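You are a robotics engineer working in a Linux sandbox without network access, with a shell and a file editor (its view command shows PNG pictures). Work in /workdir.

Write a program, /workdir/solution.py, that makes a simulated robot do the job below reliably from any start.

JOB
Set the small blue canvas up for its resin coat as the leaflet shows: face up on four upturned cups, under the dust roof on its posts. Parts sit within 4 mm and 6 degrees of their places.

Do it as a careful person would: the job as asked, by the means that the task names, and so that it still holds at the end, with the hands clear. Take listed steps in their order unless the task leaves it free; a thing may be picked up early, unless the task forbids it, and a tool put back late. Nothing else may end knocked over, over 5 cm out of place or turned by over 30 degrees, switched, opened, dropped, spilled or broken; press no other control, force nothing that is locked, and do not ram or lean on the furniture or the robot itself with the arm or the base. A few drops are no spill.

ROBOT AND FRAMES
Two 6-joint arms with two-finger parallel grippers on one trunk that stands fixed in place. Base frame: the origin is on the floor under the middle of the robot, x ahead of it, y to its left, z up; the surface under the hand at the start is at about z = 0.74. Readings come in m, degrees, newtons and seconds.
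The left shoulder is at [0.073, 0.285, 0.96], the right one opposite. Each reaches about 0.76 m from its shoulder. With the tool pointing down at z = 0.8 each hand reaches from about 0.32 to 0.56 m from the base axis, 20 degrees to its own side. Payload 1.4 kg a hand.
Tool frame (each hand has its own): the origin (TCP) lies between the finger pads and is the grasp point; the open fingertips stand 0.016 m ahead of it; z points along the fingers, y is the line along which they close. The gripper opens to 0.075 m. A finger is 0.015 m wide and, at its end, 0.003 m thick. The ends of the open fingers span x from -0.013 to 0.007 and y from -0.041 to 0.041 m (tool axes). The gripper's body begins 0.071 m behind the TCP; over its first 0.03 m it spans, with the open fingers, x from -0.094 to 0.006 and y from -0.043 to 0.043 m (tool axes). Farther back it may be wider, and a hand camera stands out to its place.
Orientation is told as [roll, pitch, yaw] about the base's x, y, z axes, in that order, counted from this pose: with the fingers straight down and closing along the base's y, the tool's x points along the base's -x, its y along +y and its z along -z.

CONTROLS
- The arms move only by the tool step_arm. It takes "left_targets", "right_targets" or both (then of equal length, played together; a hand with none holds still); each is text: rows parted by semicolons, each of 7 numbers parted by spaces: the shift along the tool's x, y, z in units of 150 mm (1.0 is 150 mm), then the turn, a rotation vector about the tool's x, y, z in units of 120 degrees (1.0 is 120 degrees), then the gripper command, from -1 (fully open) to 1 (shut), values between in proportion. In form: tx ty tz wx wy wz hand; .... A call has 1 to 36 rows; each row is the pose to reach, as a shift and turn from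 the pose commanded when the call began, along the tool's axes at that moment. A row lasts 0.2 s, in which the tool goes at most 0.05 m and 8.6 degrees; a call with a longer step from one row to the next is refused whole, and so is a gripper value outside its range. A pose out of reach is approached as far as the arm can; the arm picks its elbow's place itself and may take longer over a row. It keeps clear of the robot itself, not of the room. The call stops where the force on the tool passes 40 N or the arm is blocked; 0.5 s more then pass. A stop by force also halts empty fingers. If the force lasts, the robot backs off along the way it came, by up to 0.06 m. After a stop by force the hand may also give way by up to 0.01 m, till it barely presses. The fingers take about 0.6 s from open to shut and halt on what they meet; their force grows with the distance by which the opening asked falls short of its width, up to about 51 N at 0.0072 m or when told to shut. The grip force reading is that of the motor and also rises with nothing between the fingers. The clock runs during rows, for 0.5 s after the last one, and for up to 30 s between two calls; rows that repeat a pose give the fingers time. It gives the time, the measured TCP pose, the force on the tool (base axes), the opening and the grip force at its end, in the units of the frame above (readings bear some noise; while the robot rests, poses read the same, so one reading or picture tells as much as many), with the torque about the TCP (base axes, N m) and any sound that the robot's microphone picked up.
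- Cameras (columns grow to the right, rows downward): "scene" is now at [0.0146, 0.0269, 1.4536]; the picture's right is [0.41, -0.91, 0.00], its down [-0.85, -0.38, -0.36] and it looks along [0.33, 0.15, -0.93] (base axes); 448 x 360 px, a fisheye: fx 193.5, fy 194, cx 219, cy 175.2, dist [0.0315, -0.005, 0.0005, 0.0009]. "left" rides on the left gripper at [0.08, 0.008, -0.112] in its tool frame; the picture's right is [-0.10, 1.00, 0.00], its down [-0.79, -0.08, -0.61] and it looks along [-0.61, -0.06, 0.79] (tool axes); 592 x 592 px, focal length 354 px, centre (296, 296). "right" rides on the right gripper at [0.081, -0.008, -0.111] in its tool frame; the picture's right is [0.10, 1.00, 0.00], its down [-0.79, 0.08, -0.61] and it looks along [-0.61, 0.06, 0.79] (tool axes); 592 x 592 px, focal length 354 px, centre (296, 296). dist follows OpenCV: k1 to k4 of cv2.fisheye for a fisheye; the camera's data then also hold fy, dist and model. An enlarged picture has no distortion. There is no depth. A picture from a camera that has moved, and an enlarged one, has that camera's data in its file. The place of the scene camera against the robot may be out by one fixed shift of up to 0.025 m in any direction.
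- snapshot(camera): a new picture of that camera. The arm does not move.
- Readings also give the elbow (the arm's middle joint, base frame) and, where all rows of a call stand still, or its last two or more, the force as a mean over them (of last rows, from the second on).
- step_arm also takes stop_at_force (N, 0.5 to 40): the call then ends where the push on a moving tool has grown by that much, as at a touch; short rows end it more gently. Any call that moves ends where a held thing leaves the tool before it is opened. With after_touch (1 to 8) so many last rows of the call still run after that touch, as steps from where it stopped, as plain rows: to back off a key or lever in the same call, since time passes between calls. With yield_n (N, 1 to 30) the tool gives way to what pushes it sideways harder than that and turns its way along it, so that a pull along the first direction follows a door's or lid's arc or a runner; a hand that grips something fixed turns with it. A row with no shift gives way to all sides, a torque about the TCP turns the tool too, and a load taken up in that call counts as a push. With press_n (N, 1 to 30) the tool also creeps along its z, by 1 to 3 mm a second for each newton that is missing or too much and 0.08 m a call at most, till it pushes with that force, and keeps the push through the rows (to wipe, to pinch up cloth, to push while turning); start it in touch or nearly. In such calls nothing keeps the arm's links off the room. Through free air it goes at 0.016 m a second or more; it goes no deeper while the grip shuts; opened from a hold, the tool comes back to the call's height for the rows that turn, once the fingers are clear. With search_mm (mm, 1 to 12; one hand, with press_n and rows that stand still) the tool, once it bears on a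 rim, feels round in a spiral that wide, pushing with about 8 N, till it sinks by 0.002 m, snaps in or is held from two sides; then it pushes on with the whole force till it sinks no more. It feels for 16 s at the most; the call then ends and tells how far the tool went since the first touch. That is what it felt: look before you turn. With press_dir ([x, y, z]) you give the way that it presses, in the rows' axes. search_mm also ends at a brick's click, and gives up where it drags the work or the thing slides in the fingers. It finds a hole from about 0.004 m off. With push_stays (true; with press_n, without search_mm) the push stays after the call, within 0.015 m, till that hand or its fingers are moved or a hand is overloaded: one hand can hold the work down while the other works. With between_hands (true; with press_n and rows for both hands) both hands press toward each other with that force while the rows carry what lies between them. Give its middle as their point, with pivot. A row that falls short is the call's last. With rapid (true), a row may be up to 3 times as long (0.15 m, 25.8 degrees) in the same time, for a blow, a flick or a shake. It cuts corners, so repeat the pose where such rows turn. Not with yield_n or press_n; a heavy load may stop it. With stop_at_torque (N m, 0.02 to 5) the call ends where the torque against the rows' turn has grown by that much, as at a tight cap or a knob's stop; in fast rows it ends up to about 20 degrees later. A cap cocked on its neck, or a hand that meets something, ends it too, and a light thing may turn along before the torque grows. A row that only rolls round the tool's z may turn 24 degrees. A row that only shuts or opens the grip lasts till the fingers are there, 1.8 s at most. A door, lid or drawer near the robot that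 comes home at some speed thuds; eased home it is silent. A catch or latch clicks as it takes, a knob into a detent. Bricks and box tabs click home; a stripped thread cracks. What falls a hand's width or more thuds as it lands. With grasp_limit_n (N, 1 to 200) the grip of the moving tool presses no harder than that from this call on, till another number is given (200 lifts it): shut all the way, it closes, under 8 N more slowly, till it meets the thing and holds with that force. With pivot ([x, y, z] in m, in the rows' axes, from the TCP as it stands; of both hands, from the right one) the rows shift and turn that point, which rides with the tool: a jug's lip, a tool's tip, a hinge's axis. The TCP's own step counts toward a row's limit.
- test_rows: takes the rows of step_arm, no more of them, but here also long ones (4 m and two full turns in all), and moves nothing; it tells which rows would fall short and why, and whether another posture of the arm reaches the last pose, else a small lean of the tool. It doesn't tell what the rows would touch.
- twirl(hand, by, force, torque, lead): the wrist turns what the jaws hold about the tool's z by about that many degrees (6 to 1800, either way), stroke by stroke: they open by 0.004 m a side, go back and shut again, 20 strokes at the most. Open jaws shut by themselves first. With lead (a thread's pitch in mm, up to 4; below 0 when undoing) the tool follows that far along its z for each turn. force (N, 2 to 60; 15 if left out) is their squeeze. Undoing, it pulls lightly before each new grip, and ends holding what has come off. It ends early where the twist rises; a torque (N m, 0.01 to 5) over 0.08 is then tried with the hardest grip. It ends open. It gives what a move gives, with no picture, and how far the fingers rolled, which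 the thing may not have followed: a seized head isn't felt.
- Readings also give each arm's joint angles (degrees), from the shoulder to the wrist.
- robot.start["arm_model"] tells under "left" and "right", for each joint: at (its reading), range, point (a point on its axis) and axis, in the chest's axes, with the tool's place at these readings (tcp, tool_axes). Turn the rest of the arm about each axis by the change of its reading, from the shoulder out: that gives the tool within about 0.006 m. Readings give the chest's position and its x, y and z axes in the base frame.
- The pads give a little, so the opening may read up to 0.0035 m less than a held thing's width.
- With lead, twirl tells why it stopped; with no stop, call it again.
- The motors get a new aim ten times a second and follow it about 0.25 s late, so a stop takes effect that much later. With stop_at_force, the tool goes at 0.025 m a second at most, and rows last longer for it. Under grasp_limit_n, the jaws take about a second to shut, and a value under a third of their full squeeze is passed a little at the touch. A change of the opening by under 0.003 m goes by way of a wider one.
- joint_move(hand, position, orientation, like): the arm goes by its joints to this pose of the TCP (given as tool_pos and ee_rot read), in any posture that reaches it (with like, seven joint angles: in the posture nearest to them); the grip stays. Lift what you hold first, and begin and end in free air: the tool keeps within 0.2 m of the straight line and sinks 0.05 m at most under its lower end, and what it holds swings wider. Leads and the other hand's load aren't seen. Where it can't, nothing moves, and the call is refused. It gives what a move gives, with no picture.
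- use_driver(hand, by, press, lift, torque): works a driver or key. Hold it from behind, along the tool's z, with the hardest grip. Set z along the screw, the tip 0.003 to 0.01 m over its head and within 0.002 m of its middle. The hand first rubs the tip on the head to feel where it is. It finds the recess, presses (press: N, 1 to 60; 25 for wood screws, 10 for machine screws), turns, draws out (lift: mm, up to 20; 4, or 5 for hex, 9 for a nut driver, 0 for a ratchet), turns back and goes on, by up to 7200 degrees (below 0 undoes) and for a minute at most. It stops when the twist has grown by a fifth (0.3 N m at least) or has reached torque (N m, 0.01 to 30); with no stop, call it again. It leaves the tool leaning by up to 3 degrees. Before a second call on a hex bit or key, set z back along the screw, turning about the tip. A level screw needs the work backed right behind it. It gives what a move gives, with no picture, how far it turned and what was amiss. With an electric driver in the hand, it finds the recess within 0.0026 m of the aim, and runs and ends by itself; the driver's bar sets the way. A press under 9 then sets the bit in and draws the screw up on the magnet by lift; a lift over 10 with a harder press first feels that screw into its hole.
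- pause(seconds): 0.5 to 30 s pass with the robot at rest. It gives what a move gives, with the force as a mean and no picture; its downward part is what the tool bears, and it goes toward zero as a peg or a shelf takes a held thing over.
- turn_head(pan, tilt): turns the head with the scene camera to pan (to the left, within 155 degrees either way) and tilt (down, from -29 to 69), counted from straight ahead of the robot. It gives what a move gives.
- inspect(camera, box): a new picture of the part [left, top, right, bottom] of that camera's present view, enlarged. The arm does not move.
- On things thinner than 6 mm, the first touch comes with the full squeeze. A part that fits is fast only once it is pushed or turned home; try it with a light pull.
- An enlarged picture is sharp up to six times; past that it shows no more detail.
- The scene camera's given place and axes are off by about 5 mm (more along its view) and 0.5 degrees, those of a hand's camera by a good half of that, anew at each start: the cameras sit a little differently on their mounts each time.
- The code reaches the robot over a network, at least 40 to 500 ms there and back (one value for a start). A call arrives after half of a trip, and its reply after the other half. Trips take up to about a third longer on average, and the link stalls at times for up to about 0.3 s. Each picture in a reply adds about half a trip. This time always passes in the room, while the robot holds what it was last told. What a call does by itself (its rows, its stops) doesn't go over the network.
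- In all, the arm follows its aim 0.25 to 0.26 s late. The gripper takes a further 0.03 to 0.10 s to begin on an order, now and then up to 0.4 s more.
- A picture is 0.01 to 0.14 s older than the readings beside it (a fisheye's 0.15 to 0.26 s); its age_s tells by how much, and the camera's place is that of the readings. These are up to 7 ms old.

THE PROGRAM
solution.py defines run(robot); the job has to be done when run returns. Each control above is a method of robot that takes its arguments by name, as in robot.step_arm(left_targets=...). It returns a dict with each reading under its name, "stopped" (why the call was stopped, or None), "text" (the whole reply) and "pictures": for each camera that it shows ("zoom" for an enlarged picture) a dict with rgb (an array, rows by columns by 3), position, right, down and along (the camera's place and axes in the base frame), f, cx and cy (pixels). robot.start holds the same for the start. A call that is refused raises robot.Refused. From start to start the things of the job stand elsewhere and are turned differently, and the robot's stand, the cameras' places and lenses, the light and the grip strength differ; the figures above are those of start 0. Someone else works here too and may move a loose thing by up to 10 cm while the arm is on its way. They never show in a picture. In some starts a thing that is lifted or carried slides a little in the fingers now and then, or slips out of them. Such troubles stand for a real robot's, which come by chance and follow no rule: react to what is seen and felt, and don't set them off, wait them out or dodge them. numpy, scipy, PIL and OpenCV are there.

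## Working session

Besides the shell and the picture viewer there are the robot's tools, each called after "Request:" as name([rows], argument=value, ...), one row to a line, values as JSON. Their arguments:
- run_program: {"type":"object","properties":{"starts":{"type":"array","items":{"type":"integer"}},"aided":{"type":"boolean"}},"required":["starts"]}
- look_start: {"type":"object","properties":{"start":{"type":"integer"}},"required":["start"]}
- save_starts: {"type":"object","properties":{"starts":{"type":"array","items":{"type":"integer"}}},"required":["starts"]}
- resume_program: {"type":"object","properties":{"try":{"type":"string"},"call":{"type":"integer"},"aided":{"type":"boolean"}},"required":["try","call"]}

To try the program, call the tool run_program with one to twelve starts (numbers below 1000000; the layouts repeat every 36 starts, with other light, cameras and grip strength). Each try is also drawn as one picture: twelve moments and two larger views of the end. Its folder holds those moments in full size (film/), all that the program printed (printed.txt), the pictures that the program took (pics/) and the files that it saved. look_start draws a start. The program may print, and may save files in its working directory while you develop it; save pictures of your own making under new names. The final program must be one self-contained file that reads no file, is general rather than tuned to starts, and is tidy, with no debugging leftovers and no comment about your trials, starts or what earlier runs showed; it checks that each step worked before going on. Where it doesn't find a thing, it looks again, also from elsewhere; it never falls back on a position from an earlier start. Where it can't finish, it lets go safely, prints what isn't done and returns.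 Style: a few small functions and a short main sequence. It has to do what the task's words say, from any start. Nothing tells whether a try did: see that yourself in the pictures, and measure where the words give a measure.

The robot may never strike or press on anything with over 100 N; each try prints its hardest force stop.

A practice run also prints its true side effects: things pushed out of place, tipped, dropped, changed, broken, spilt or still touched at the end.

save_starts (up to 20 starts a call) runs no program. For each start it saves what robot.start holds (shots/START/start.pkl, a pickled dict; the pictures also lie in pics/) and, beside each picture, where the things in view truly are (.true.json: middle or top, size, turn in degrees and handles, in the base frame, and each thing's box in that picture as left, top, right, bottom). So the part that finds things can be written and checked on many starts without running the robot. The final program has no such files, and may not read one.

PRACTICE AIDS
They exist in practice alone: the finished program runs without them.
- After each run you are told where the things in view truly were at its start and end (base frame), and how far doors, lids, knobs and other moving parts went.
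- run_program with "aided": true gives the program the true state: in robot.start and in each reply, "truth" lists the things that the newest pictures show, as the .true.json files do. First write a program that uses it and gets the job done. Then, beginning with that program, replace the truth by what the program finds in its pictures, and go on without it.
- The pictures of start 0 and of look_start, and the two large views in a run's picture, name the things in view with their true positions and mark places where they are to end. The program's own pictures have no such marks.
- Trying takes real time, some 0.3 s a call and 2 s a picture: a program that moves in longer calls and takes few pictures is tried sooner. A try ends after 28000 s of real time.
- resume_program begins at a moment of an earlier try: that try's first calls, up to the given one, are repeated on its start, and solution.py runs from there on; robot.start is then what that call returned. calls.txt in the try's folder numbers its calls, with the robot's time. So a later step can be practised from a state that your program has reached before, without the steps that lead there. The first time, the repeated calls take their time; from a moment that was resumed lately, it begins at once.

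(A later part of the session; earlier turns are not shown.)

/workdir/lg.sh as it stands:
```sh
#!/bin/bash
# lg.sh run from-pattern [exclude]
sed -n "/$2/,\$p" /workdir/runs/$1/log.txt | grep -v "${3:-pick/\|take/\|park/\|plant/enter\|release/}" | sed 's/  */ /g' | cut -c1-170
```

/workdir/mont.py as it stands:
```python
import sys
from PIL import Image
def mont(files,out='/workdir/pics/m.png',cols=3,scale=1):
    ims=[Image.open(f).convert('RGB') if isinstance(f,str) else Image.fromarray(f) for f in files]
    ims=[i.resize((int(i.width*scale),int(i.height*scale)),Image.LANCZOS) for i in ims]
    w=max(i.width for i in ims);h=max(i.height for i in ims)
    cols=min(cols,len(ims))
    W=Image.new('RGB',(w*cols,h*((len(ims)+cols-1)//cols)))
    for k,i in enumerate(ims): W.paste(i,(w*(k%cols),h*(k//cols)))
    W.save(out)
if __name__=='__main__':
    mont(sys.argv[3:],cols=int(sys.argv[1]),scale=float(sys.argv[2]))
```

Request:
resume_program(try="031_start36", call=176)

```text
start 36: the program ran to its end; ended at 379 s after 5 calls; force stops 0; side effects: none; picture: runs/032_start36/film.png
truly, at the start (base frame, m): drip tray middle [0.41, 0.006, 0.753], turned -89.0 degrees; riser cup middle [0.324, -0.191, 0.762], turned 137.0 degrees; riser cup middle [0.315, -0.303, 0.762], turned -92.0 degrees; riser cup middle [0.263, -0.378, 0.762], turned -162.0 degrees; riser cup middle [0.342, -0.423, 0.762], turned -107.0 degrees; small blue canvas middle [0.471, -0.265, 0.784], turned -90.0 degrees; roof post middle [0.41, -0.383, 0.804], turned -90.0 degrees; roof post middle [0.454, -0.383, 0.804], turned -90.0 degrees; roof post middle [0.498, -0.383, 0.804], turned -90.0 degrees; roof post middle [0.542, -0.383, 0.804], turned -90.0 degrees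; dust roof middle [0.394, 0.288, 0.766], turned 80.0 degrees; yellow t-shirt middle [0.443, -0.631, 0.766], its own corners (two of the hem, then the upper outer ends) [[0.461, -0.639, 0.741], [0.427, -0.58, 0.741], [0.405, -0.544, 0.745], [0.509, -0.704, 0.741]], the middle of its top edge [0.443, -0.516, 0.741], 24% lying open; post holder middle [0.476, -0.383, 0.753], turned -90.0 degrees; coating leaflet middle [0.657, 0.048, 0.873], turned -85.0 degrees; canvas block middle [0.471, -0.265, 0.757], turned -90.0 degrees
truly, at the end (base frame, m): drip tray middle [0.409, 0.006, 0.753], turned -89.0 degrees; riser cup middle [0.461, -0.043, 0.766], turned 133.0 degrees; riser cup middle [0.359, 0.055, 0.766], turned -43.0 degrees; riser cup middle [0.36, -0.046, 0.766], turned -82.0 degrees; riser cup middle [0.458, 0.057, 0.766], turned -69.0 degrees; small blue canvas middle [0.471, -0.265, 0.784], turned -90.0 degrees; roof post middle [0.41, -0.383, 0.804], turned -90.0 degrees; roof post middle [0.454, -0.383, 0.804], turned -90.0 degrees; roof post middle [0.498, -0.383, 0.804], turned -90.0 degrees; roof post middle [0.542, -0.383, 0.804], turned -90.0 degrees; dust roof middle [0.394, 0.288, 0.766], turned 80.0 degrees; post holder middle [0.476, -0.383, 0.753], turned -90.0 degrees; yellow t-shirt middle [0.443, -0.631, 0.766], its own corners (two of the hem, then the upper outer ends) [[0.461, -0.639, 0.741], [0.427, -0.58, 0.741], [0.405, -0.544, 0.745], [0.509, -0.704, 0.741]], the middle of its top edge [0.443, -0.516, 0.741], 24% lying open; coating leaflet middle [0.657, 0.048, 0.873], turned -85.0 degrees
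truly, parts that move: brown carton back bottom flap turns from 90 (shut) to 0 (open) degrees: 0 at the start, 0 to 0 on the way, 0 at the end
['stopped', 'text', 'time_s', 'left hand out of reach, approached as far as the arm can', "left joints allow a turn about the tool's z of", 'chest position', 'chest axes', 'head pan, tilt', 'pictures'] None
['time_s: 370.9', "left hand out of reach, approached as far as the arm can: row 31 (row 31: the arm would meet the robot's body; short by 0.009 m and 1.0 degrees)", "left joints allow a turn about the tool's z of: [140.0, 0.0]"]
['time_s: 371.7', "left hand out of reach, approached as far as the arm can: row 1 (row 1: the arm would meet the robot's body; short by 0.015 m and 1.0 degrees)", "left joints allow a turn about the tool's z of: [140.0, 0.0]"]
['time_s: 372.5'] [ 0.1  1.7  0.  -0.1  0.  -0.2]
['time_s: 378.6', "left joints allow a turn about the tool's z of: [140.0, -10.0]"] [ 0.1  0.3 -0.   0.  -0.3 -0.3]
```

```bash
cd /workdir && ./lg.sh 031_start40 "== cup" "learn\|calibrate" | grep "take\|feel cup\|STOPPED\|TROUBLE\|cup sh\|align/travel" | grep -v "T \[\(237\|276\|268\)" | cut -c1-150 | head -48
```

```text
[35 83s] fit20 pick_from_above/register cup sh 1.00 n 60 [ 651.6 -345. 737.7] yaw -0.0 lean 0.3 d [-3. -2.8 -2.3] T [654, -334, 762] -93.0 0 E [-3. -3
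[37 87s] fit21 pick_from_above/register cup sh 1.00 n 60 [ 654.7 -342.6 740.3] yaw 0.0 lean 0.3 d [ 0.1 -0.4 0.3] T [654, -334, 762] -93.0 0 E [ 0.1 -
[39 96s] take/grip r n8 [ 646.7 -342.8 776.8] lag [-0.5 0.2 -0.4] q [-5 55 77 6 9 10] w 43.3 g 13.5 F [-1.0, 0.2, 0.5]
[41 106s] align/travel r n25 [455.7 84.1 825.2] lag [ 2.2 -0.3 7.5] q [45 43 87 7 3 1] w 40.7 g 8.5 F [0.1, -0.7, 0.9]
[43 109s] fit23 align/feel cup sh 0.33 n 17 [457.7 89.7 773.6] yaw 38.8 lean 3.4 d [ 1.5 2.4 -3.6] T [452, 91, 794] -57.0 31 E [6.1 6.9 2.1]
[43 109s] TROUBLE the cup is not to be seen in the fingers
[53 135s] align/travel r n28 [450.9 79.4 819.3] lag [-2.6 -5. 1.6] q [45 43 88 7 3 1] w 39.7 g 9.3 F [-2.8, -4.2, 0.4]
[55 138s] fit27 align/feel cup sh 0.31 n 16 [457.2 89.4 771.1] yaw 39.0 lean 5.3 d [ 1.3 1.6 -7.8] T [450, 91, 792] -58.0 30 E [8. 7.2 1.5]
[55 138s] TROUBLE the cup is not to be seen in the fingers
[65 164s] align/travel r n28 [450.5 79.7 820.3] lag [-2.9 -4.7 2.6] q [45 43 88 7 3 1] w 37.8 g 6.5 F [-3.3, -5.0, 1.3]
[67 167s] fit31 align/feel cup sh 0.16 n 7 [454.6 87.7 776.4] yaw 38.8 lean 0.9 d [0.2 0.8 0.2] T [446, 88, 784] -58.0 28 E [ 8.3 7.2 14.9]
[67 167s] TROUBLE the cup is not to be seen in the fingers
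[77 193s] align/travel r n28 [451.1 80.5 819.7] lag [-2.4 -3.9 2. ] q [45 43 87 8 3 1] w 37.8 g 6.3 F [-0.7, -1.3, 0.0]
[79 196s] fit35 align/feel cup sh 0.13 n 6 [456.4 87.8 775.7] yaw 38.9 lean 0.6 d [ 0.4 1.3 -0.5] T [448, 87, 784] -58.0 29 E [ 8. 8.2 14.2]
[79 196s] TROUBLE the cup is not to be seen in the fingers
[89 222s] align/travel r n28 [450.5 79.5 819.7] lag [-3. -4.9 2. ] q [45 43 88 7 3 1] w 37.8 g 6.8 F [-3.5, -5.8, 1.5]
[91 225s] fit39 align/feel cup sh 0.18 n 8 [454.7 88. 776.9] yaw 39.0 lean 1.2 d [-0.9 -0.6 -0.2] T [448, 89, 784] -58.0 28 E [ 6.4 6.6 15.4]
[91 225s] TROUBLE the cup is not to be seen in the fingers
[101 251s] STOPPED step_arm stopped in row 27 (right hand): the held thing left the tool; the commanded pose is now the measured one
[101 251s] TROUBLE the right arm stopped: stopped in row 27 (right hand): the held thing left the tool; the commanded pose is now the measured one
[101 251s] align/travel r n28 [457.9 34.1 850.2] lag [0. 0. 0.] q [40 37 89 15 4 1] w 26.9 g 0.0 F [5.3, 4.2, -1.3]
[112 266s] fit44 attempt/update cup sh 0.00 n 0 [461.6 38.3 813. ] yaw 35.1 lean 4.2 d [-0.1 0.3 0. ] T [387, 28, 766] -128.0 98 E [75.4 18.2 69.4]
[113 266s] fit45 update/refit cup sh 0.02 n 1 [448.5 45.7 813. ] yaw 35.1 lean 4.2 d [-13.2 7.7 0. ] T [387, 28, 766] -128.0 98 E [62.4 25.6 69.4]
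[114 266s] fit46 update/refit cup sh 0.10 n 6 [444.9 40.7 813. ] yaw 34.9 lean 4.2 d [-16.8 2.7 0. ] T [387, 28, 766] -128.0 98 E [58.8 20.6 69.4]
[115 266s] fit47 update/refit cup sh 0.52 n 15 [390.4 18.3 740. ] yaw 0.0 lean 0.0 d [-0.8 -0.4 0. ] T [387, 28, 766] -128.0 98 E [ 2.8 -2.4 -3.5]
[117 266s] fit49 update/refit cup sh 0.98 n 41 [407.4 8.1 765.4] yaw 144.1 lean 97.8 d [ 0.1 0.5 -0.1] T [387, 28, 766] -128.0 98 E [ 1.7 0.4 -3.7]
[120 290s] fit51 pick_from_above/register cup sh 0.98 n 41 [405.6 11.2 770.6] yaw 144.2 lean 97.9 d [-1.8 3.1 5.3] T [387, 28, 766] -128.0 98 E [-0.1 
[122 294s] fit52 pick_from_above/register cup sh 1.00 n 42 [407.1 6.7 767.5] yaw 144.2 lean 97.9 d [-0.3 -1.4 2.1] T [387, 28, 766] -128.0 98 E [ 1.5 
[124 303s] take/grip r n8 [377.9 28.4 770.6] lag [ 0.1 -0.1 1.8] q [ 66 61 78 43 -41 76] w 43.2 g 14.3 F [-1.5, -2.9, 0.9]
[126 312s] align/travel r n19 [467.9 79. 821.5] lag [ 4.5 -2.3 5.6] q [32 69 40 59 56 80] w 43.2 g 13.6 F [3.1, 0.7, 0.0]
[128 315s] fit54 align/feel cup sh 0.96 n 45 [456.8 87.7 778.1] yaw 122.0 lean 0.1 d [-0.5 0.7 1.8] T [454, 93, 801] -132.0 0 E [ 0.2 -0. -0.4]
[129 315s] fit56 align/feel cup sh 0.97 n 33 [457.2 86.9 778.2] yaw 122.0 lean 0.4 d [ 0.4 -0.9 0.1] T [454, 93, 801] -132.0 0 E [ 0.5 -0.8 -0.3]
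[131 322s] fit58 align/feel cup sh 0.96 n 26 [459.2 90.5 755.4] yaw 122.7 lean 0.5 d [-0.9 1.2 1.9] T [457, 96, 778] -131.0 0 E [-0.5 -0.4 -0.1]
[132 322s] fit60 align/feel cup sh 1.00 n 33 [460. 89.6 755.4] yaw 122.6 lean 0.7 d [ 0.8 -0.9 -0. ] T [457, 96, 778] -131.0 0 E [ 0.3 -1.4 -0.1]
[143 340s] fit64 update/refit cup sh 1.00 n 31 [455.9 89.3 744. ] yaw 123.5 lean 0.0 d [-0.4 -0.2 0. ] T [455, 96, 766] -131.0 0 E [ 0.7 -0.4 0.5]
[144 340s] fit65 update/refit cup sh 1.00 n 31 [455.9 89.3 744. ] yaw 123.5 lean 0.0 d [-0.4 -0.2 0. ] T [455, 96, 766] -131.0 0 E [ 0.7 -0.4 0.5]
[156 388s] fit71 pick_from_above/register cup sh 0.00 n 0 [ 236.7 -165.9 740. ] yaw -0.0 lean 0.0 d [0. 0. 0.] T [293, -185, 762] 76.0 0 E [-56.5 25.4
[156 388s] TROUBLE the cup is not where it was
[166 402s] fit74 attempt/update cup sh 0.00 n 0 [ 236.7 -165.9 740. ] yaw -0.0 lean 0.0 d [0. 0. 0.] T [311, -193, 762] 76.0 0 E [-74.2 33.5 0.5]
[167 402s] fit75 update/refit cup sh 0.00 n 0 [ 236.7 -165.9 740. ] yaw -0.0 lean 0.0 d [0. 0. 0.] T [311, -193, 762] 76.0 0 E [-74.2 33.5 0.5]
[168 402s] fit76 update/refit cup sh 0.00 n 0 [ 236.7 -165.9 740. ] yaw -0.0 lean 0.0 d [0. 0. 0.] T [311, -193, 762] 76.0 0 E [-74.2 33.5 0.5]
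[169 402s] fit77 update/refit cup sh 1.00 n 60 [ 310.8 -199.8 740. ] yaw -0.0 lean 0.0 d [0.4 0.3 0. ] T [311, -193, 762] 76.0 0 E [-0.1 -0.4 0.5]
[170 402s] fit78 update/refit cup sh 0.00 n 0 [ 396. -258.5 740. ] yaw 0.0 lean 0.0 d [0. 0. 0.] T [311, -193, 762] 76.0 0 E [ 85.1 -59.1 0.5]
[172 402s] fit80 update/refit cup sh 0.00 n 0 [ 375.8 -147.8 765.5] yaw 2.8 lean 98.0 d [0. 0. 0.] T [311, -193, 762] 76.0 0 E [87.2 52.6 0.4]
[174 424s] fit81 pick_from_above/register cup sh 1.00 n 60 [ 308.3 -201.3 738.7] yaw -0.0 lean 0.3 d [-2.5 -1.5 -1.3] T [311, -193, 762] 76.0 0 E [-2.
[176 428s] fit82 pick_from_above/register cup sh 1.00 n 60 [ 311.1 -200.1 740.1] yaw -0.0 lean 0.0 d [ 0.4 -0.2 0.1] T [311, -193, 762] 76.0 0 E [ 0.2
[178 437s] take/grip r n8 [ 305.8 -200.6 779.5] lag [-0. -0.3 -0.4] q [ 24 13 141 10 -3 -16] w 42.3 g 11.2 F [-0.9, 0.3, 0.0]
[180 445s] align/travel r n16 [356.3 88. 824.6] lag [ 3.1 -1.4 4. ] q [54 49 69 43 1 -2] w 42.3 g 11.2 F [-3.3, -4.7, -0.8]
```

```bash
cd /workdir && sed -n '/^\[198 /,/^\[224 /p' runs/031_start40/log.txt | sed 's/  */ /g' | cut -c1-165 | grep -v "sh 0.[0-2]"; grep "^\[40 \|^\[42 " runs/031_start40/log.txt | sed 's/  */ /g'; python3 mont.py 3 .8 runs/031_start40/fit021.jpg runs/031_start40/fit023.jpg $(ls runs/031_start40/film/* | tail -1)
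```

```text
[198 472s] fit94 update/refit cup sh 1.00 n 30 [357.1 94.8 744. ] yaw 45.5 lean 0.0 d [1. 1.1 0. ] T [356, 101, 766] 122.0 0 E [1.2 0.2 0.5]
[198 472s] == cup [ 275.3 -267.5 740. ] yaw -0.0 lean 0.0 -> [451.7 -10.5 744. ] yaw 87.5 lean 0.0
[198 472s] easiest right 1.2
[199 485s] pick_from_above/travel r n21 [ 261.2 -286.9 849.6] lag [ 1.3 -2.3 2.1] q [ 5 -14 145 34 12 42] w 70.5 g 0.0 F [1.9, -1.4, 2.1]
[200 485s] fit95 pick_from_above/register cup sh 1.00 n 60 [ 271.6 -267.8 738.1] yaw 0.0 lean 0.1 d [-3.6 -0.3 -1.9] T [276, -261, 762] -90.0 0 E [-4.2 -0.4 -1.4]
[201 489s] pick_from_above/glide r n14 [ 266.1 -277.3 807.9] lag [-0.7 -0.3 -1.1] q [ 8 -5 151 20 12 40] w 70.5 g 0.1 F [0.3, 0.2, 0.1]
[202 489s] fit96 pick_from_above/register cup sh 1.00 n 60 [ 275.2 -267.7 740.4] yaw -0.0 lean 0.0 d [-0.1 -0.2 0.4] T [276, -261, 762] -90.0 0 E [-0.7 -0.3 0.9]
[203 494s] pick_from_above/glide r n18 [ 270.9 -270.9 779.2] lag [-1.1 0.3 -0.8] q [ 9 3 153 10 12 39] w 70.5 g 0.0 F [0.5, 0.0, -1.6]
[204 499s] take/grip r n8 [ 270.6 -270.9 779.2] lag [-1.4 0.3 -0.8] q [ 9 3 153 10 12 39] w 42.3 g 10.8 F [-0.1, 0.1, -0.2]
[205 502s] step/glide r n11 [ 271.5 -271.7 804.7] lag [-0.5 -0.4 -0.3] q [ 9 -3 150 18 11 39] w 42.3 g 10.2 F [-3.5, -1.3, -0.6]
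[206 506s] STOPPED step_arm stopped in row 11 (right hand): the held thing left the tool; the commanded pose is now the measured one
[206 506s] TROUBLE the right arm stopped: stopped in row 11 (right hand): the held thing left the tool; the commanded pose is now the measured one
[206 506s] align/travel r n14 [ 418.6 -116.1 897.1] lag [0. 0. 0.] q [29 22 96 40 -1 -2] w 25.3 g 0.0 F [-0.1, 0.4, -1.1]
[208 510s] release/grip r n4 [ 419.1 -116.6 899.3] lag [ 0.5 -0.5 2.2] q [29 22 96 40 -1 -2] w 30.2 g 0.0 F [-0.3, 0.0, -0.6]
[209 513s] withdraw/glide r n12 [ 403.9 -122.5 949.9] lag [ 0.9 -1. 5.6] q [30 16 92 50 -1 -2] w 30.2 g 0.0 F [3.2, 2.4, 2.0]
[211 520s] park/travel r n20 [ 123. -533.2 998.4] lag [-1.1 3.7 -3.8] q [-75 -1 100 75 -1 0] w 30.2 g 0.1 F [2.4, -2.0, 1.0]
[216 520s] fit97 update/refit tray sh 0.93 n 445 [403.9 41.5 740. ] yaw 87.5 lean 0.0 d [ 0. -0.1 0. ] T [404, 48, 753] -92.0 0 E [ 0. -0.1 0. ]
[217 520s] fit98 update/refit tray sh 0.93 n 445 [403.9 41.6 740. ] yaw 87.5 lean 0.0 d [-0. -0. 0.] T [404, 48, 753] -92.0 0 E [-0. -0. 0.]
[220 520s] fit102 update/refit cup sh 0.35 n 14 [ 345.9 -201.6 740. ] yaw 0.0 lean 0.0 d [0.4 0.1 0. ] T [331, -191, 761] -92.0 98 E [15. -4.1 1.5]
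[222 520s] fit104 update/refit cup sh 0.93 n 56 [ 353. -199.7 765.1] yaw 175.6 lean 98.8 d [ 0.2 0. -0.4] T [331, -191, 761] -92.0 98 E [-0.1 -0.5 0.7]
[223 520s] fit105 update/refit cup sh 0.90 n 18 [ 383.1 -278. 767.6] yaw 88.3 lean 103.2 d [ 1.1 -0. 2.1] T [331, -191, 761] -92.0 98 E [ 52.9 -58.6 1.5]
[223 520s] == cup [ 353. -199.7 765.1] yaw 175.6 lean 98.8 -> [451.7 -10.6 744. ] yaw -14.5 lean 0.0
[223 520s] easiest left 71.0
[223 520s] TROUBLE no arm gets at the cup
[228 520s] fit106 update/refit tray sh 0.93 n 445 [403.9 41.5 740. ] yaw 87.5 lean 0.0 d [0. 0. 0.] T [404, 48, 753] -92.0 0 E [0. 0. 0.]
[229 520s] fit107 update/refit tray sh 0.93 n 444 [403.9 41.6 740. ] yaw 87.5 lean 0.0 d [-0. 0.1 0. ] T [404, 48, 753] -92.0 0 E [-0. 0.1 0. ]
[230 520s] fit108 update/refit cup sh 0.92 n 55 [ 353. -199.7 765.1] yaw 175.6 lean 98.8 d [-0. -0. 0.] T [331, -191, 761] -92.0 98 E [-0.1 -0.5 0.7]
[231 520s] fit109 update/refit cup sh 0.98 n 59 [ 352.6 -199.8 765.1] yaw 175.5 lean 98.8 d [-0.4 -0.2 0. ] T [331, -191, 761] -92.0 98 E [-0.5 -0.6 0.7]
[231 520s] == cup [ 352.6 -199.8 765.1] yaw 175.5 lean 98.8 -> [451.7 -10.6 744. ] yaw -14.5 lean 0.0
[231 520s] easiest left 72.1
[231 520s] TROUBLE no arm gets at the cup
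[236 520s] fit110 update/refit tray sh 0.94 n 446 [404. 41.5 740. ] yaw 87.5 lean 0.0 d [0. 0. 0.] T [404, 48, 753] -92.0 0 E [0. 0. 0.]
[237 520s] fit111 update/refit tray sh 0.94 n 446 [403.9 41.6 740. ] yaw 87.5 lean 0.0 d [-0. 0.1 0. ] T [404, 48, 753] -92.0 0 E [-0. 0.1 0. ]
[238 520s] fit112 update/refit cup sh 0.95 n 57 [ 352.9 -199.7 765.1] yaw 175.5 lean 98.8 d [0.4 0.2 0. ] T [331, -191, 761] -92.0 98 E [-0.2 -0.5 0.7]
[239 520s] fit113 update/refit cup sh 0.95 n 57 [ 352.5 -199.8 765.1] yaw 175.5 lean 98.8 d [-0. 0. 0.] T [331, -191, 761] -92.0 98 E [-0.6 -0.6 0.7]
[239 520s] == cup [ 352.9 -199.7 765.1] yaw 175.5 lean 98.8 -> [451.8 -10.6 744. ] yaw -14.5 lean 0.0
[239 520s] easiest left 71.1
[239 520s] TROUBLE no arm gets at the cup
[244 520s] fit114 update/refit tray sh 0.93 n 445 [403.9 41.5 740. ] yaw 87.5 lean 0.0 d [-0.1 -0. 0. ] T [404, 48, 753] -92.0 0 E [-0.1 -0. 0. ]
[245 520s] fit115 update/refit tray sh 0.94 n 446 [403.9 41.6 740. ] yaw 87.5 lean 0.0 d [-0.1 0. 0. ] T [404, 48, 753] -92.0 0 E [-0.1 0. 0. ]
[246 520s] fit116 update/refit cup sh 0.93 n 56 [ 353. -199.7 765.1] yaw 175.6 lean 98.8 d [ 0. -0. 0.] T [331, -191, 761] -92.0 98 E [-0.1 -0.6 0.7]
[247 520s] fit117 update/refit cup sh 0.97 n 58 [ 352.6 -199.8 765.1] yaw 175.5 lean 98.8 d [-0.4 -0.2 0. ] T [331, -191, 761] -92.0 98 E [-0.5 -0.7 0.7]
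[247 520s] == cup [ 352.6 -199.8 765.1] yaw 175.5 lean 98.8 -> [451.7 -10.5 744. ] yaw -14.5 lean 0.0
[247 520s] easiest left 72.1
[247 520s] TROUBLE no arm gets at the cup
[252 520s] fit118 update/refit tray sh 0.93 n 445 [403.9 41.5 740. ] yaw 87.5 lean 0.0 d [ 0. -0.1 0. ] T [404, 48, 753] -92.0 0 E [ 0. -0.1 0. ]
[253 520s] fit119 update/refit tray sh 0.93 n 445 [403.9 41.6 740. ] yaw 87.5 lean 0.0 d [ 0. -0. 0.] T [404, 48, 753] -92.0 0 E [ 0. -0. 0.]
[254 520s] fit120 update/refit cup sh 0.95 n 57 [ 352.9 -199.7 765.1] yaw 175.6 lean 98.8 d [0.4 0.2 0. ] T [331, -191, 761] -92.0 98 E [-0.2 -0.5 0.7]
[255 520s] fit121 update/refit cup sh 0.97 n 58 [ 352.5 -199.8 765.1] yaw 175.5 lean 98.8 d [-0. -0. 0.] T [331, -191, 761] -92.0 98 E [-0.5 -0.6 0.7]
[255 520s] == cup [ 352.5 -199.8 765.1] yaw 175.5 lean 98.8 -> [451.7 -10.6 744. ] yaw -14.5 lean 0.0
[255 520s] easiest left 72.1
[255 520s] TROUBLE no arm gets at the cup
[260 520s] fit122 update/refit tray sh 0.93 n 444 [403.9 41.5 740. ] yaw 87.5 lean 0.0 d [-0. -0. 0.] T [404, 48, 753] -92.0 0 E [-0. -0. 0.]
[261 520s] fit123 update/refit tray sh 0.93 n 445 [403.9 41.6 740. ] yaw 87.5 lean 0.0 d [-0. 0.1 0. ] T [404, 48, 753] -92.0 0 E [-0. 0.1 0. ]
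[262 520s] fit124 update/refit cup sh 0.93 n 56 [ 353. -199.7 765.1] yaw 175.6 lean 98.8 d [0.4 0.2 0. ] T [331, -191, 761] -92.0 98 E [-0.1 -0.6 0.7]
[263 520s] fit125 update/refit cup sh 0.97 n 58 [ 352.5 -199.8 765.1] yaw 175.5 lean 98.8 d [-0. 0. 0.] T [331, -191, 761] -92.0 98 E [-0.5 -0.7 0.7]
[263 520s] == cup [ 352.5 -199.8 765.1] yaw 175.5 lean 98.8 -> [451.7 -10.5 744. ] yaw -14.5 lean 0.0
[263 520s] easiest left 72.1
[263 520s] TROUBLE no arm gets at the cup
[268 520s] fit126 update/refit tray sh 0.93 n 445 [403.9 41.5 740. ] yaw 87.5 lean 0.0 d [ 0. -0.1 0. ] T [404, 48, 753] -92.0 0 E [ 0. -0.1 0. ]
[269 520s] fit127 update/refit tray sh 0.94 n 446 [403.9 41.6 740. ] yaw 87.5 lean 0.0 d [0. 0. 0.] T [404, 48, 753] -92.0 0 E [0. 0. 0.]
[270 520s] fit128 update/refit cup sh 0.95 n 57 [ 352.9 -199.7 765.1] yaw 175.6 lean 98.8 d [0.4 0.2 0. ] T [331, -191, 761] -92.0 98 E [-0.1 -0.6 0.7]
[271 520s] fit129 update/refit cup sh 0.95 n 57 [ 352.5 -199.9 765.1] yaw 175.4 lean 98.8 d [ 0. -0. 0.] T [331, -191, 761] -92.0 98 E [-0.5 -0.7 0.7]
[271 520s] == cup [ 352.9 -199.7 765.1] yaw 175.6 lean 98.8 -> [451.7 -10.5 744. ] yaw -14.5 lean 0.0
[271 520s] easiest left 71.0
[271 520s] TROUBLE no arm gets at the cup
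[276 520s] fit130 update/refit tray sh 0.93 n 445 [403.9 41.5 740. ] yaw 87.5 lean 0.0 d [ 0. -0.1 0. ] T [404, 48, 753] -92.0 0 E [ 0. -0.1 0. ]
[277 520s] fit131 update/refit tray sh 0.93 n 444 [403.9 41.6 740. ] yaw 87.5 lean 0.0 d [ 0. -0. 0.] T [404, 48, 753] -92.0 0 E [ 0. -0. 0.]
[278 520s] fit132 update/refit cup sh 0.97 n 58 [ 352.9 -199.7 765.1] yaw 175.5 lean 98.8 d [ 0. -0. 0.] T [331, -191, 761] -92.0 98 E [-0.2 -0.5 0.7]
[279 520s] fit133 update/refit cup sh 0.93 n 56 [ 352.5 -199.8 765.1] yaw 175.5 lean 98.8 d [-0.4 -0.2 0. ] T [331, -191, 761] -92.0 98 E [-0.6 -0.6 0.7]
[40 99s] step/glide r n11 [ 642.7 -343.7 796.6] lag [-4.5 -0.7 -5.6] q [-5 53 77 9 9 10] w 42.7 g 8.5 F [-1.2, 0.0, -0.8]
[42 109s] step/glide r n11 [452.7 83.4 816.2] lag [-0.7 -1. -1.5] q [45 44 87 6 2 1] w 40.7 g 8.7 F [0.4, 0.1, 0.8]
```

View /workdir/pics/m.png

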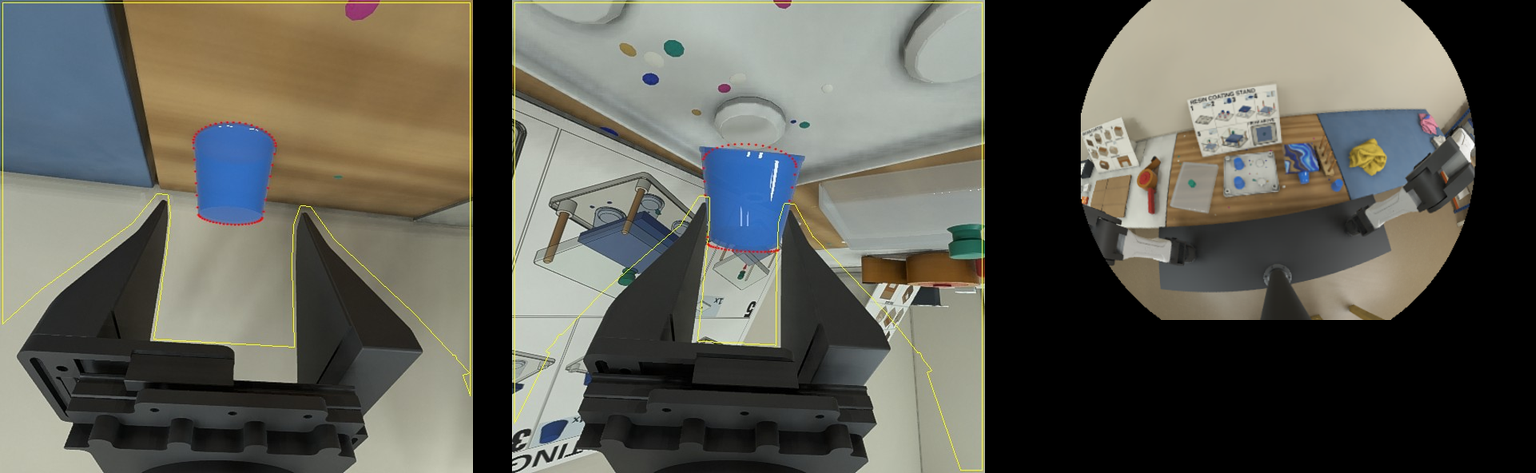

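```bash
cd /workdir && sed -n '/^\[143 .*== canvas/,/^\[175 /p' runs/031_start42/log.txt | sed 's/  */ /g' | cut -c1-160 | grep -v "sh 0.[0-2]\|feel/register" | awk '!/update/ || NR%2'; ls runs/031_start42/pics | sed -n '150,175p' | tr '\n' ' '
```

```text
[143 276s] == canvas [ 552.5 -265.8 775. ] yaw 0.1 lean 0.0 -> [504.3 -36.8 789. ] yaw 90.0 lean 0.0
[143 276s] easiest right 8.5
[143 276s] way 0 20 slant -10
[144 288s] pick_by_edge/travel r n28 [ 460.3 -263.4 836.9] lag [-2.2 -1.7 -0.5] q [ 29 36 150 -74 -36 78] w 74.9 g 0.1 F [-1.6, -1.3, 3.6]
[145 288s] fit84 pick_by_edge/refit canvas sh 0.92 n 115 [ 552.2 -265.9 775. ] yaw 0.3 lean 0.0 d [-0.3 -0.1 0. ] T [556, -245, 784] -90.0 0 E [-0.1 -0.1 0. ]
[146 293s] pick_by_edge/glide r n16 [ 462.1 -262.1 811. ] lag [-0.4 -0.5 -1.4] q [ 29 44 148 -80 -37 79] w 74.9 g 0.0 F [0.7, -0.1, -1.4]
[147 296s] pick_by_edge/glide r n17 [ 494.4 -267.2 803.2] lag [ 0. -0.2 0.8] q [ 25 48 141 -79 -33 80] w 74.9 g 0.1 F [-0.8, -0.7, 1.5]
[148 302s] pick_by_edge/glide r n24 [ 491.5 -266.6 824.3] lag [-0.3 0.5 -2.1] q [ 25 41 143 -74 -34 80] w 15.2 g 13.3 F [-0.4, 1.0, -4.2]
[149 304s] take/grip r n8 [ 491.4 -267. 824.2] lag [-0.4 0.1 -2.2] q [ 25 41 143 -74 -33 80] w 14.9 g 18.9 F [0.7, 0.6, -2.0]
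[150 308s] step/glide r n18 [ 489.2 -266.9 859.2] lag [ -2.7 0.3 -12.2] q [ 25 29 144 -60 -33 80] w 14.9 g 18.4 F [2.5, 1.9, -4.5]
[150 308s] lay 0 8
[151 312s] align/travel r n10 [426.8 -40.7 851.9] lag [ 0.2 -2.3 -3.4] q [ 60 50 116 -55 -68 70] w 14.9 g 18.7 F [-1.0, -2.3, 0.8]
[152 315s] step/glide r n11 [426.4 -38.9 850.8] lag [-0.2 -0.5 -4.5] q [ 61 50 115 -56 -69 70] w 14.9 g 19.0 F [-0.7, 0.2, -1.7]
[154 315s] fit86 align/feel tray sh 0.90 n 164 [504.1 -37. 740. ] yaw 90.0 lean 0.0 d [-0.2 -0.2 0. ] T [508, -16, 753] 90.0 0 E [-0.2 -0.2 0. ]
[154 315s] fit87 align/feel canvas sh 0.64 n 134 [501. -36.2 829.9] yaw 0.4 lean 9.4 d [ 2.7 -1.4 0. ] T [508, -15, 838] -90.0 8 E [-1.8 -0.2 0.7]
[155 321s] align/glide r n21 [422.6 -39.9 826.5] lag [-1.3 -2.2 -7.6] q [ 61 55 115 -61 -71 70] w 14.9 g 19.0 F [-0.4, 0.3, -1.5]
[157 321s] fit89 align/feel tray sh 0.96 n 185 [504.5 -36.8 740. ] yaw 90.0 lean 0.0 d [0.2 0. 0. ] T [508, -16, 753] 90.0 0 E [0.2 0. 0. ]
[157 321s] fit90 align/feel canvas sh 0.64 n 134 [495.2 -39.2 807.5] yaw -0.2 lean 8.4 d [ 3.2 -1.6 0. ] T [501, -18, 815] -91.0 7 E [-0.8 -0.3 1.4]
[157 321s] miss [-0.8 -2.3 -3.9]
[158 326s] step/glide r n18 [424.1 -37.3 830.9] lag [-0.3 -1.6 -6. ] q [ 61 55 114 -60 -70 70] w 14.9 g 19.1 F [0.6, 0.6, -2.9]
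[160 326s] fit92 align/feel tray sh 0.95 n 180 [504.2 -37. 740. ] yaw 90.0 lean 0.0 d [-0.1 -0.2 0. ] T [508, -16, 753] 90.0 0 E [-0.1 -0.2 0. ]
[160 326s] fit93 align/feel canvas sh 0.60 n 124 [496.3 -35.6 812.9] yaw -0.6 lean 8.4 d [ 3.2 -1.1 0. ] T [503, -15, 820] -91.0 7 E [-1.7 0.4 1.8]
[160 326s] miss [0.2 1.2 1.5]
[161 330s] lay/glide r n14 [423.8 -38.4 819.4] lag [-0. -1. -4.2] q [ 61 57 114 -65 -70 71] w 14.9 g 18.5 F [-0.2, -0.1, -0.2]
[162 337s] lay/glide r n30 [425.5 -40.5 813.2] lag [-0.6 -1.2 -2.1] q [ 61 58 114 -64 -69 70] w 75.0 g 0.1 F [-0.1, -1.2, -0.6]
[163 339s] lay/glide r n13 [408.6 -37.5 813.4] lag [15.8 -3.2 -6.4] q [ 63 57 116 -62 -71 68] w 75.0 g 0.0 F [0.0, -0.4, 2.0]
[164 347s] park/travel r n33 [ 152.5 -558.8 1004.6] lag [19. -6.4 1.4] q [-71 0 98 74 -1 -3] w 75.0 g 0.1 F [1.7, -2.1, 1.0]
[170 347s] fit95 update/refit tray sh 0.83 n 308 [504. -37.1 740. ] yaw 90.0 lean 0.0 d [-0.3 -0.3 0. ] T [508, -16, 753] 90.0 0 E [-0.3 -0.3 0. ]
[173 347s] fit99 update/refit canvas sh 0.81 n 182 [554.1 -89.6 775. ] yaw 14.4 lean 0.0 d [-0.1 0.1 0. ] T [557, -69, 785] -76.0 0 E [ 1.1 0.4 -1. ]
[174 347s] == canvas [554.1 -89.6 775. ] yaw 14.4 lean 0.0 -> [504. -37.1 789. ] yaw 90.0 lean 0.0
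[174 347s] easiest right 24.1
[174 347s] way 14 26 slant 20
[175 362s] pick_by_edge/travel r n21 [ 491.2 -125.4 836.2] lag [15.5 -3.7 -1.9] q [ 13 36 137 -60 21 -88] w 75.0 g 0.2 F [-2.0, -1.7, 1.2]
154_zoom.png 157_right.json 157_right.png 158_zoom.json 158_zoom.png 164_zoom.json 164_zoom.png 165_zoom.json 165_zoom.png 166_zoom.json 166_zoom.png 167_zoom.json 167_zoom.png 168_zoom.json 168_zoom.png 169_zoom.json 169_zoom.png 170_zoom.json 170_zoom.png 171_zoom.json 171_zoom.png 173_zoom.json 173_zoom.png 183_right.json 183_right.png 184_zoom.json 
```

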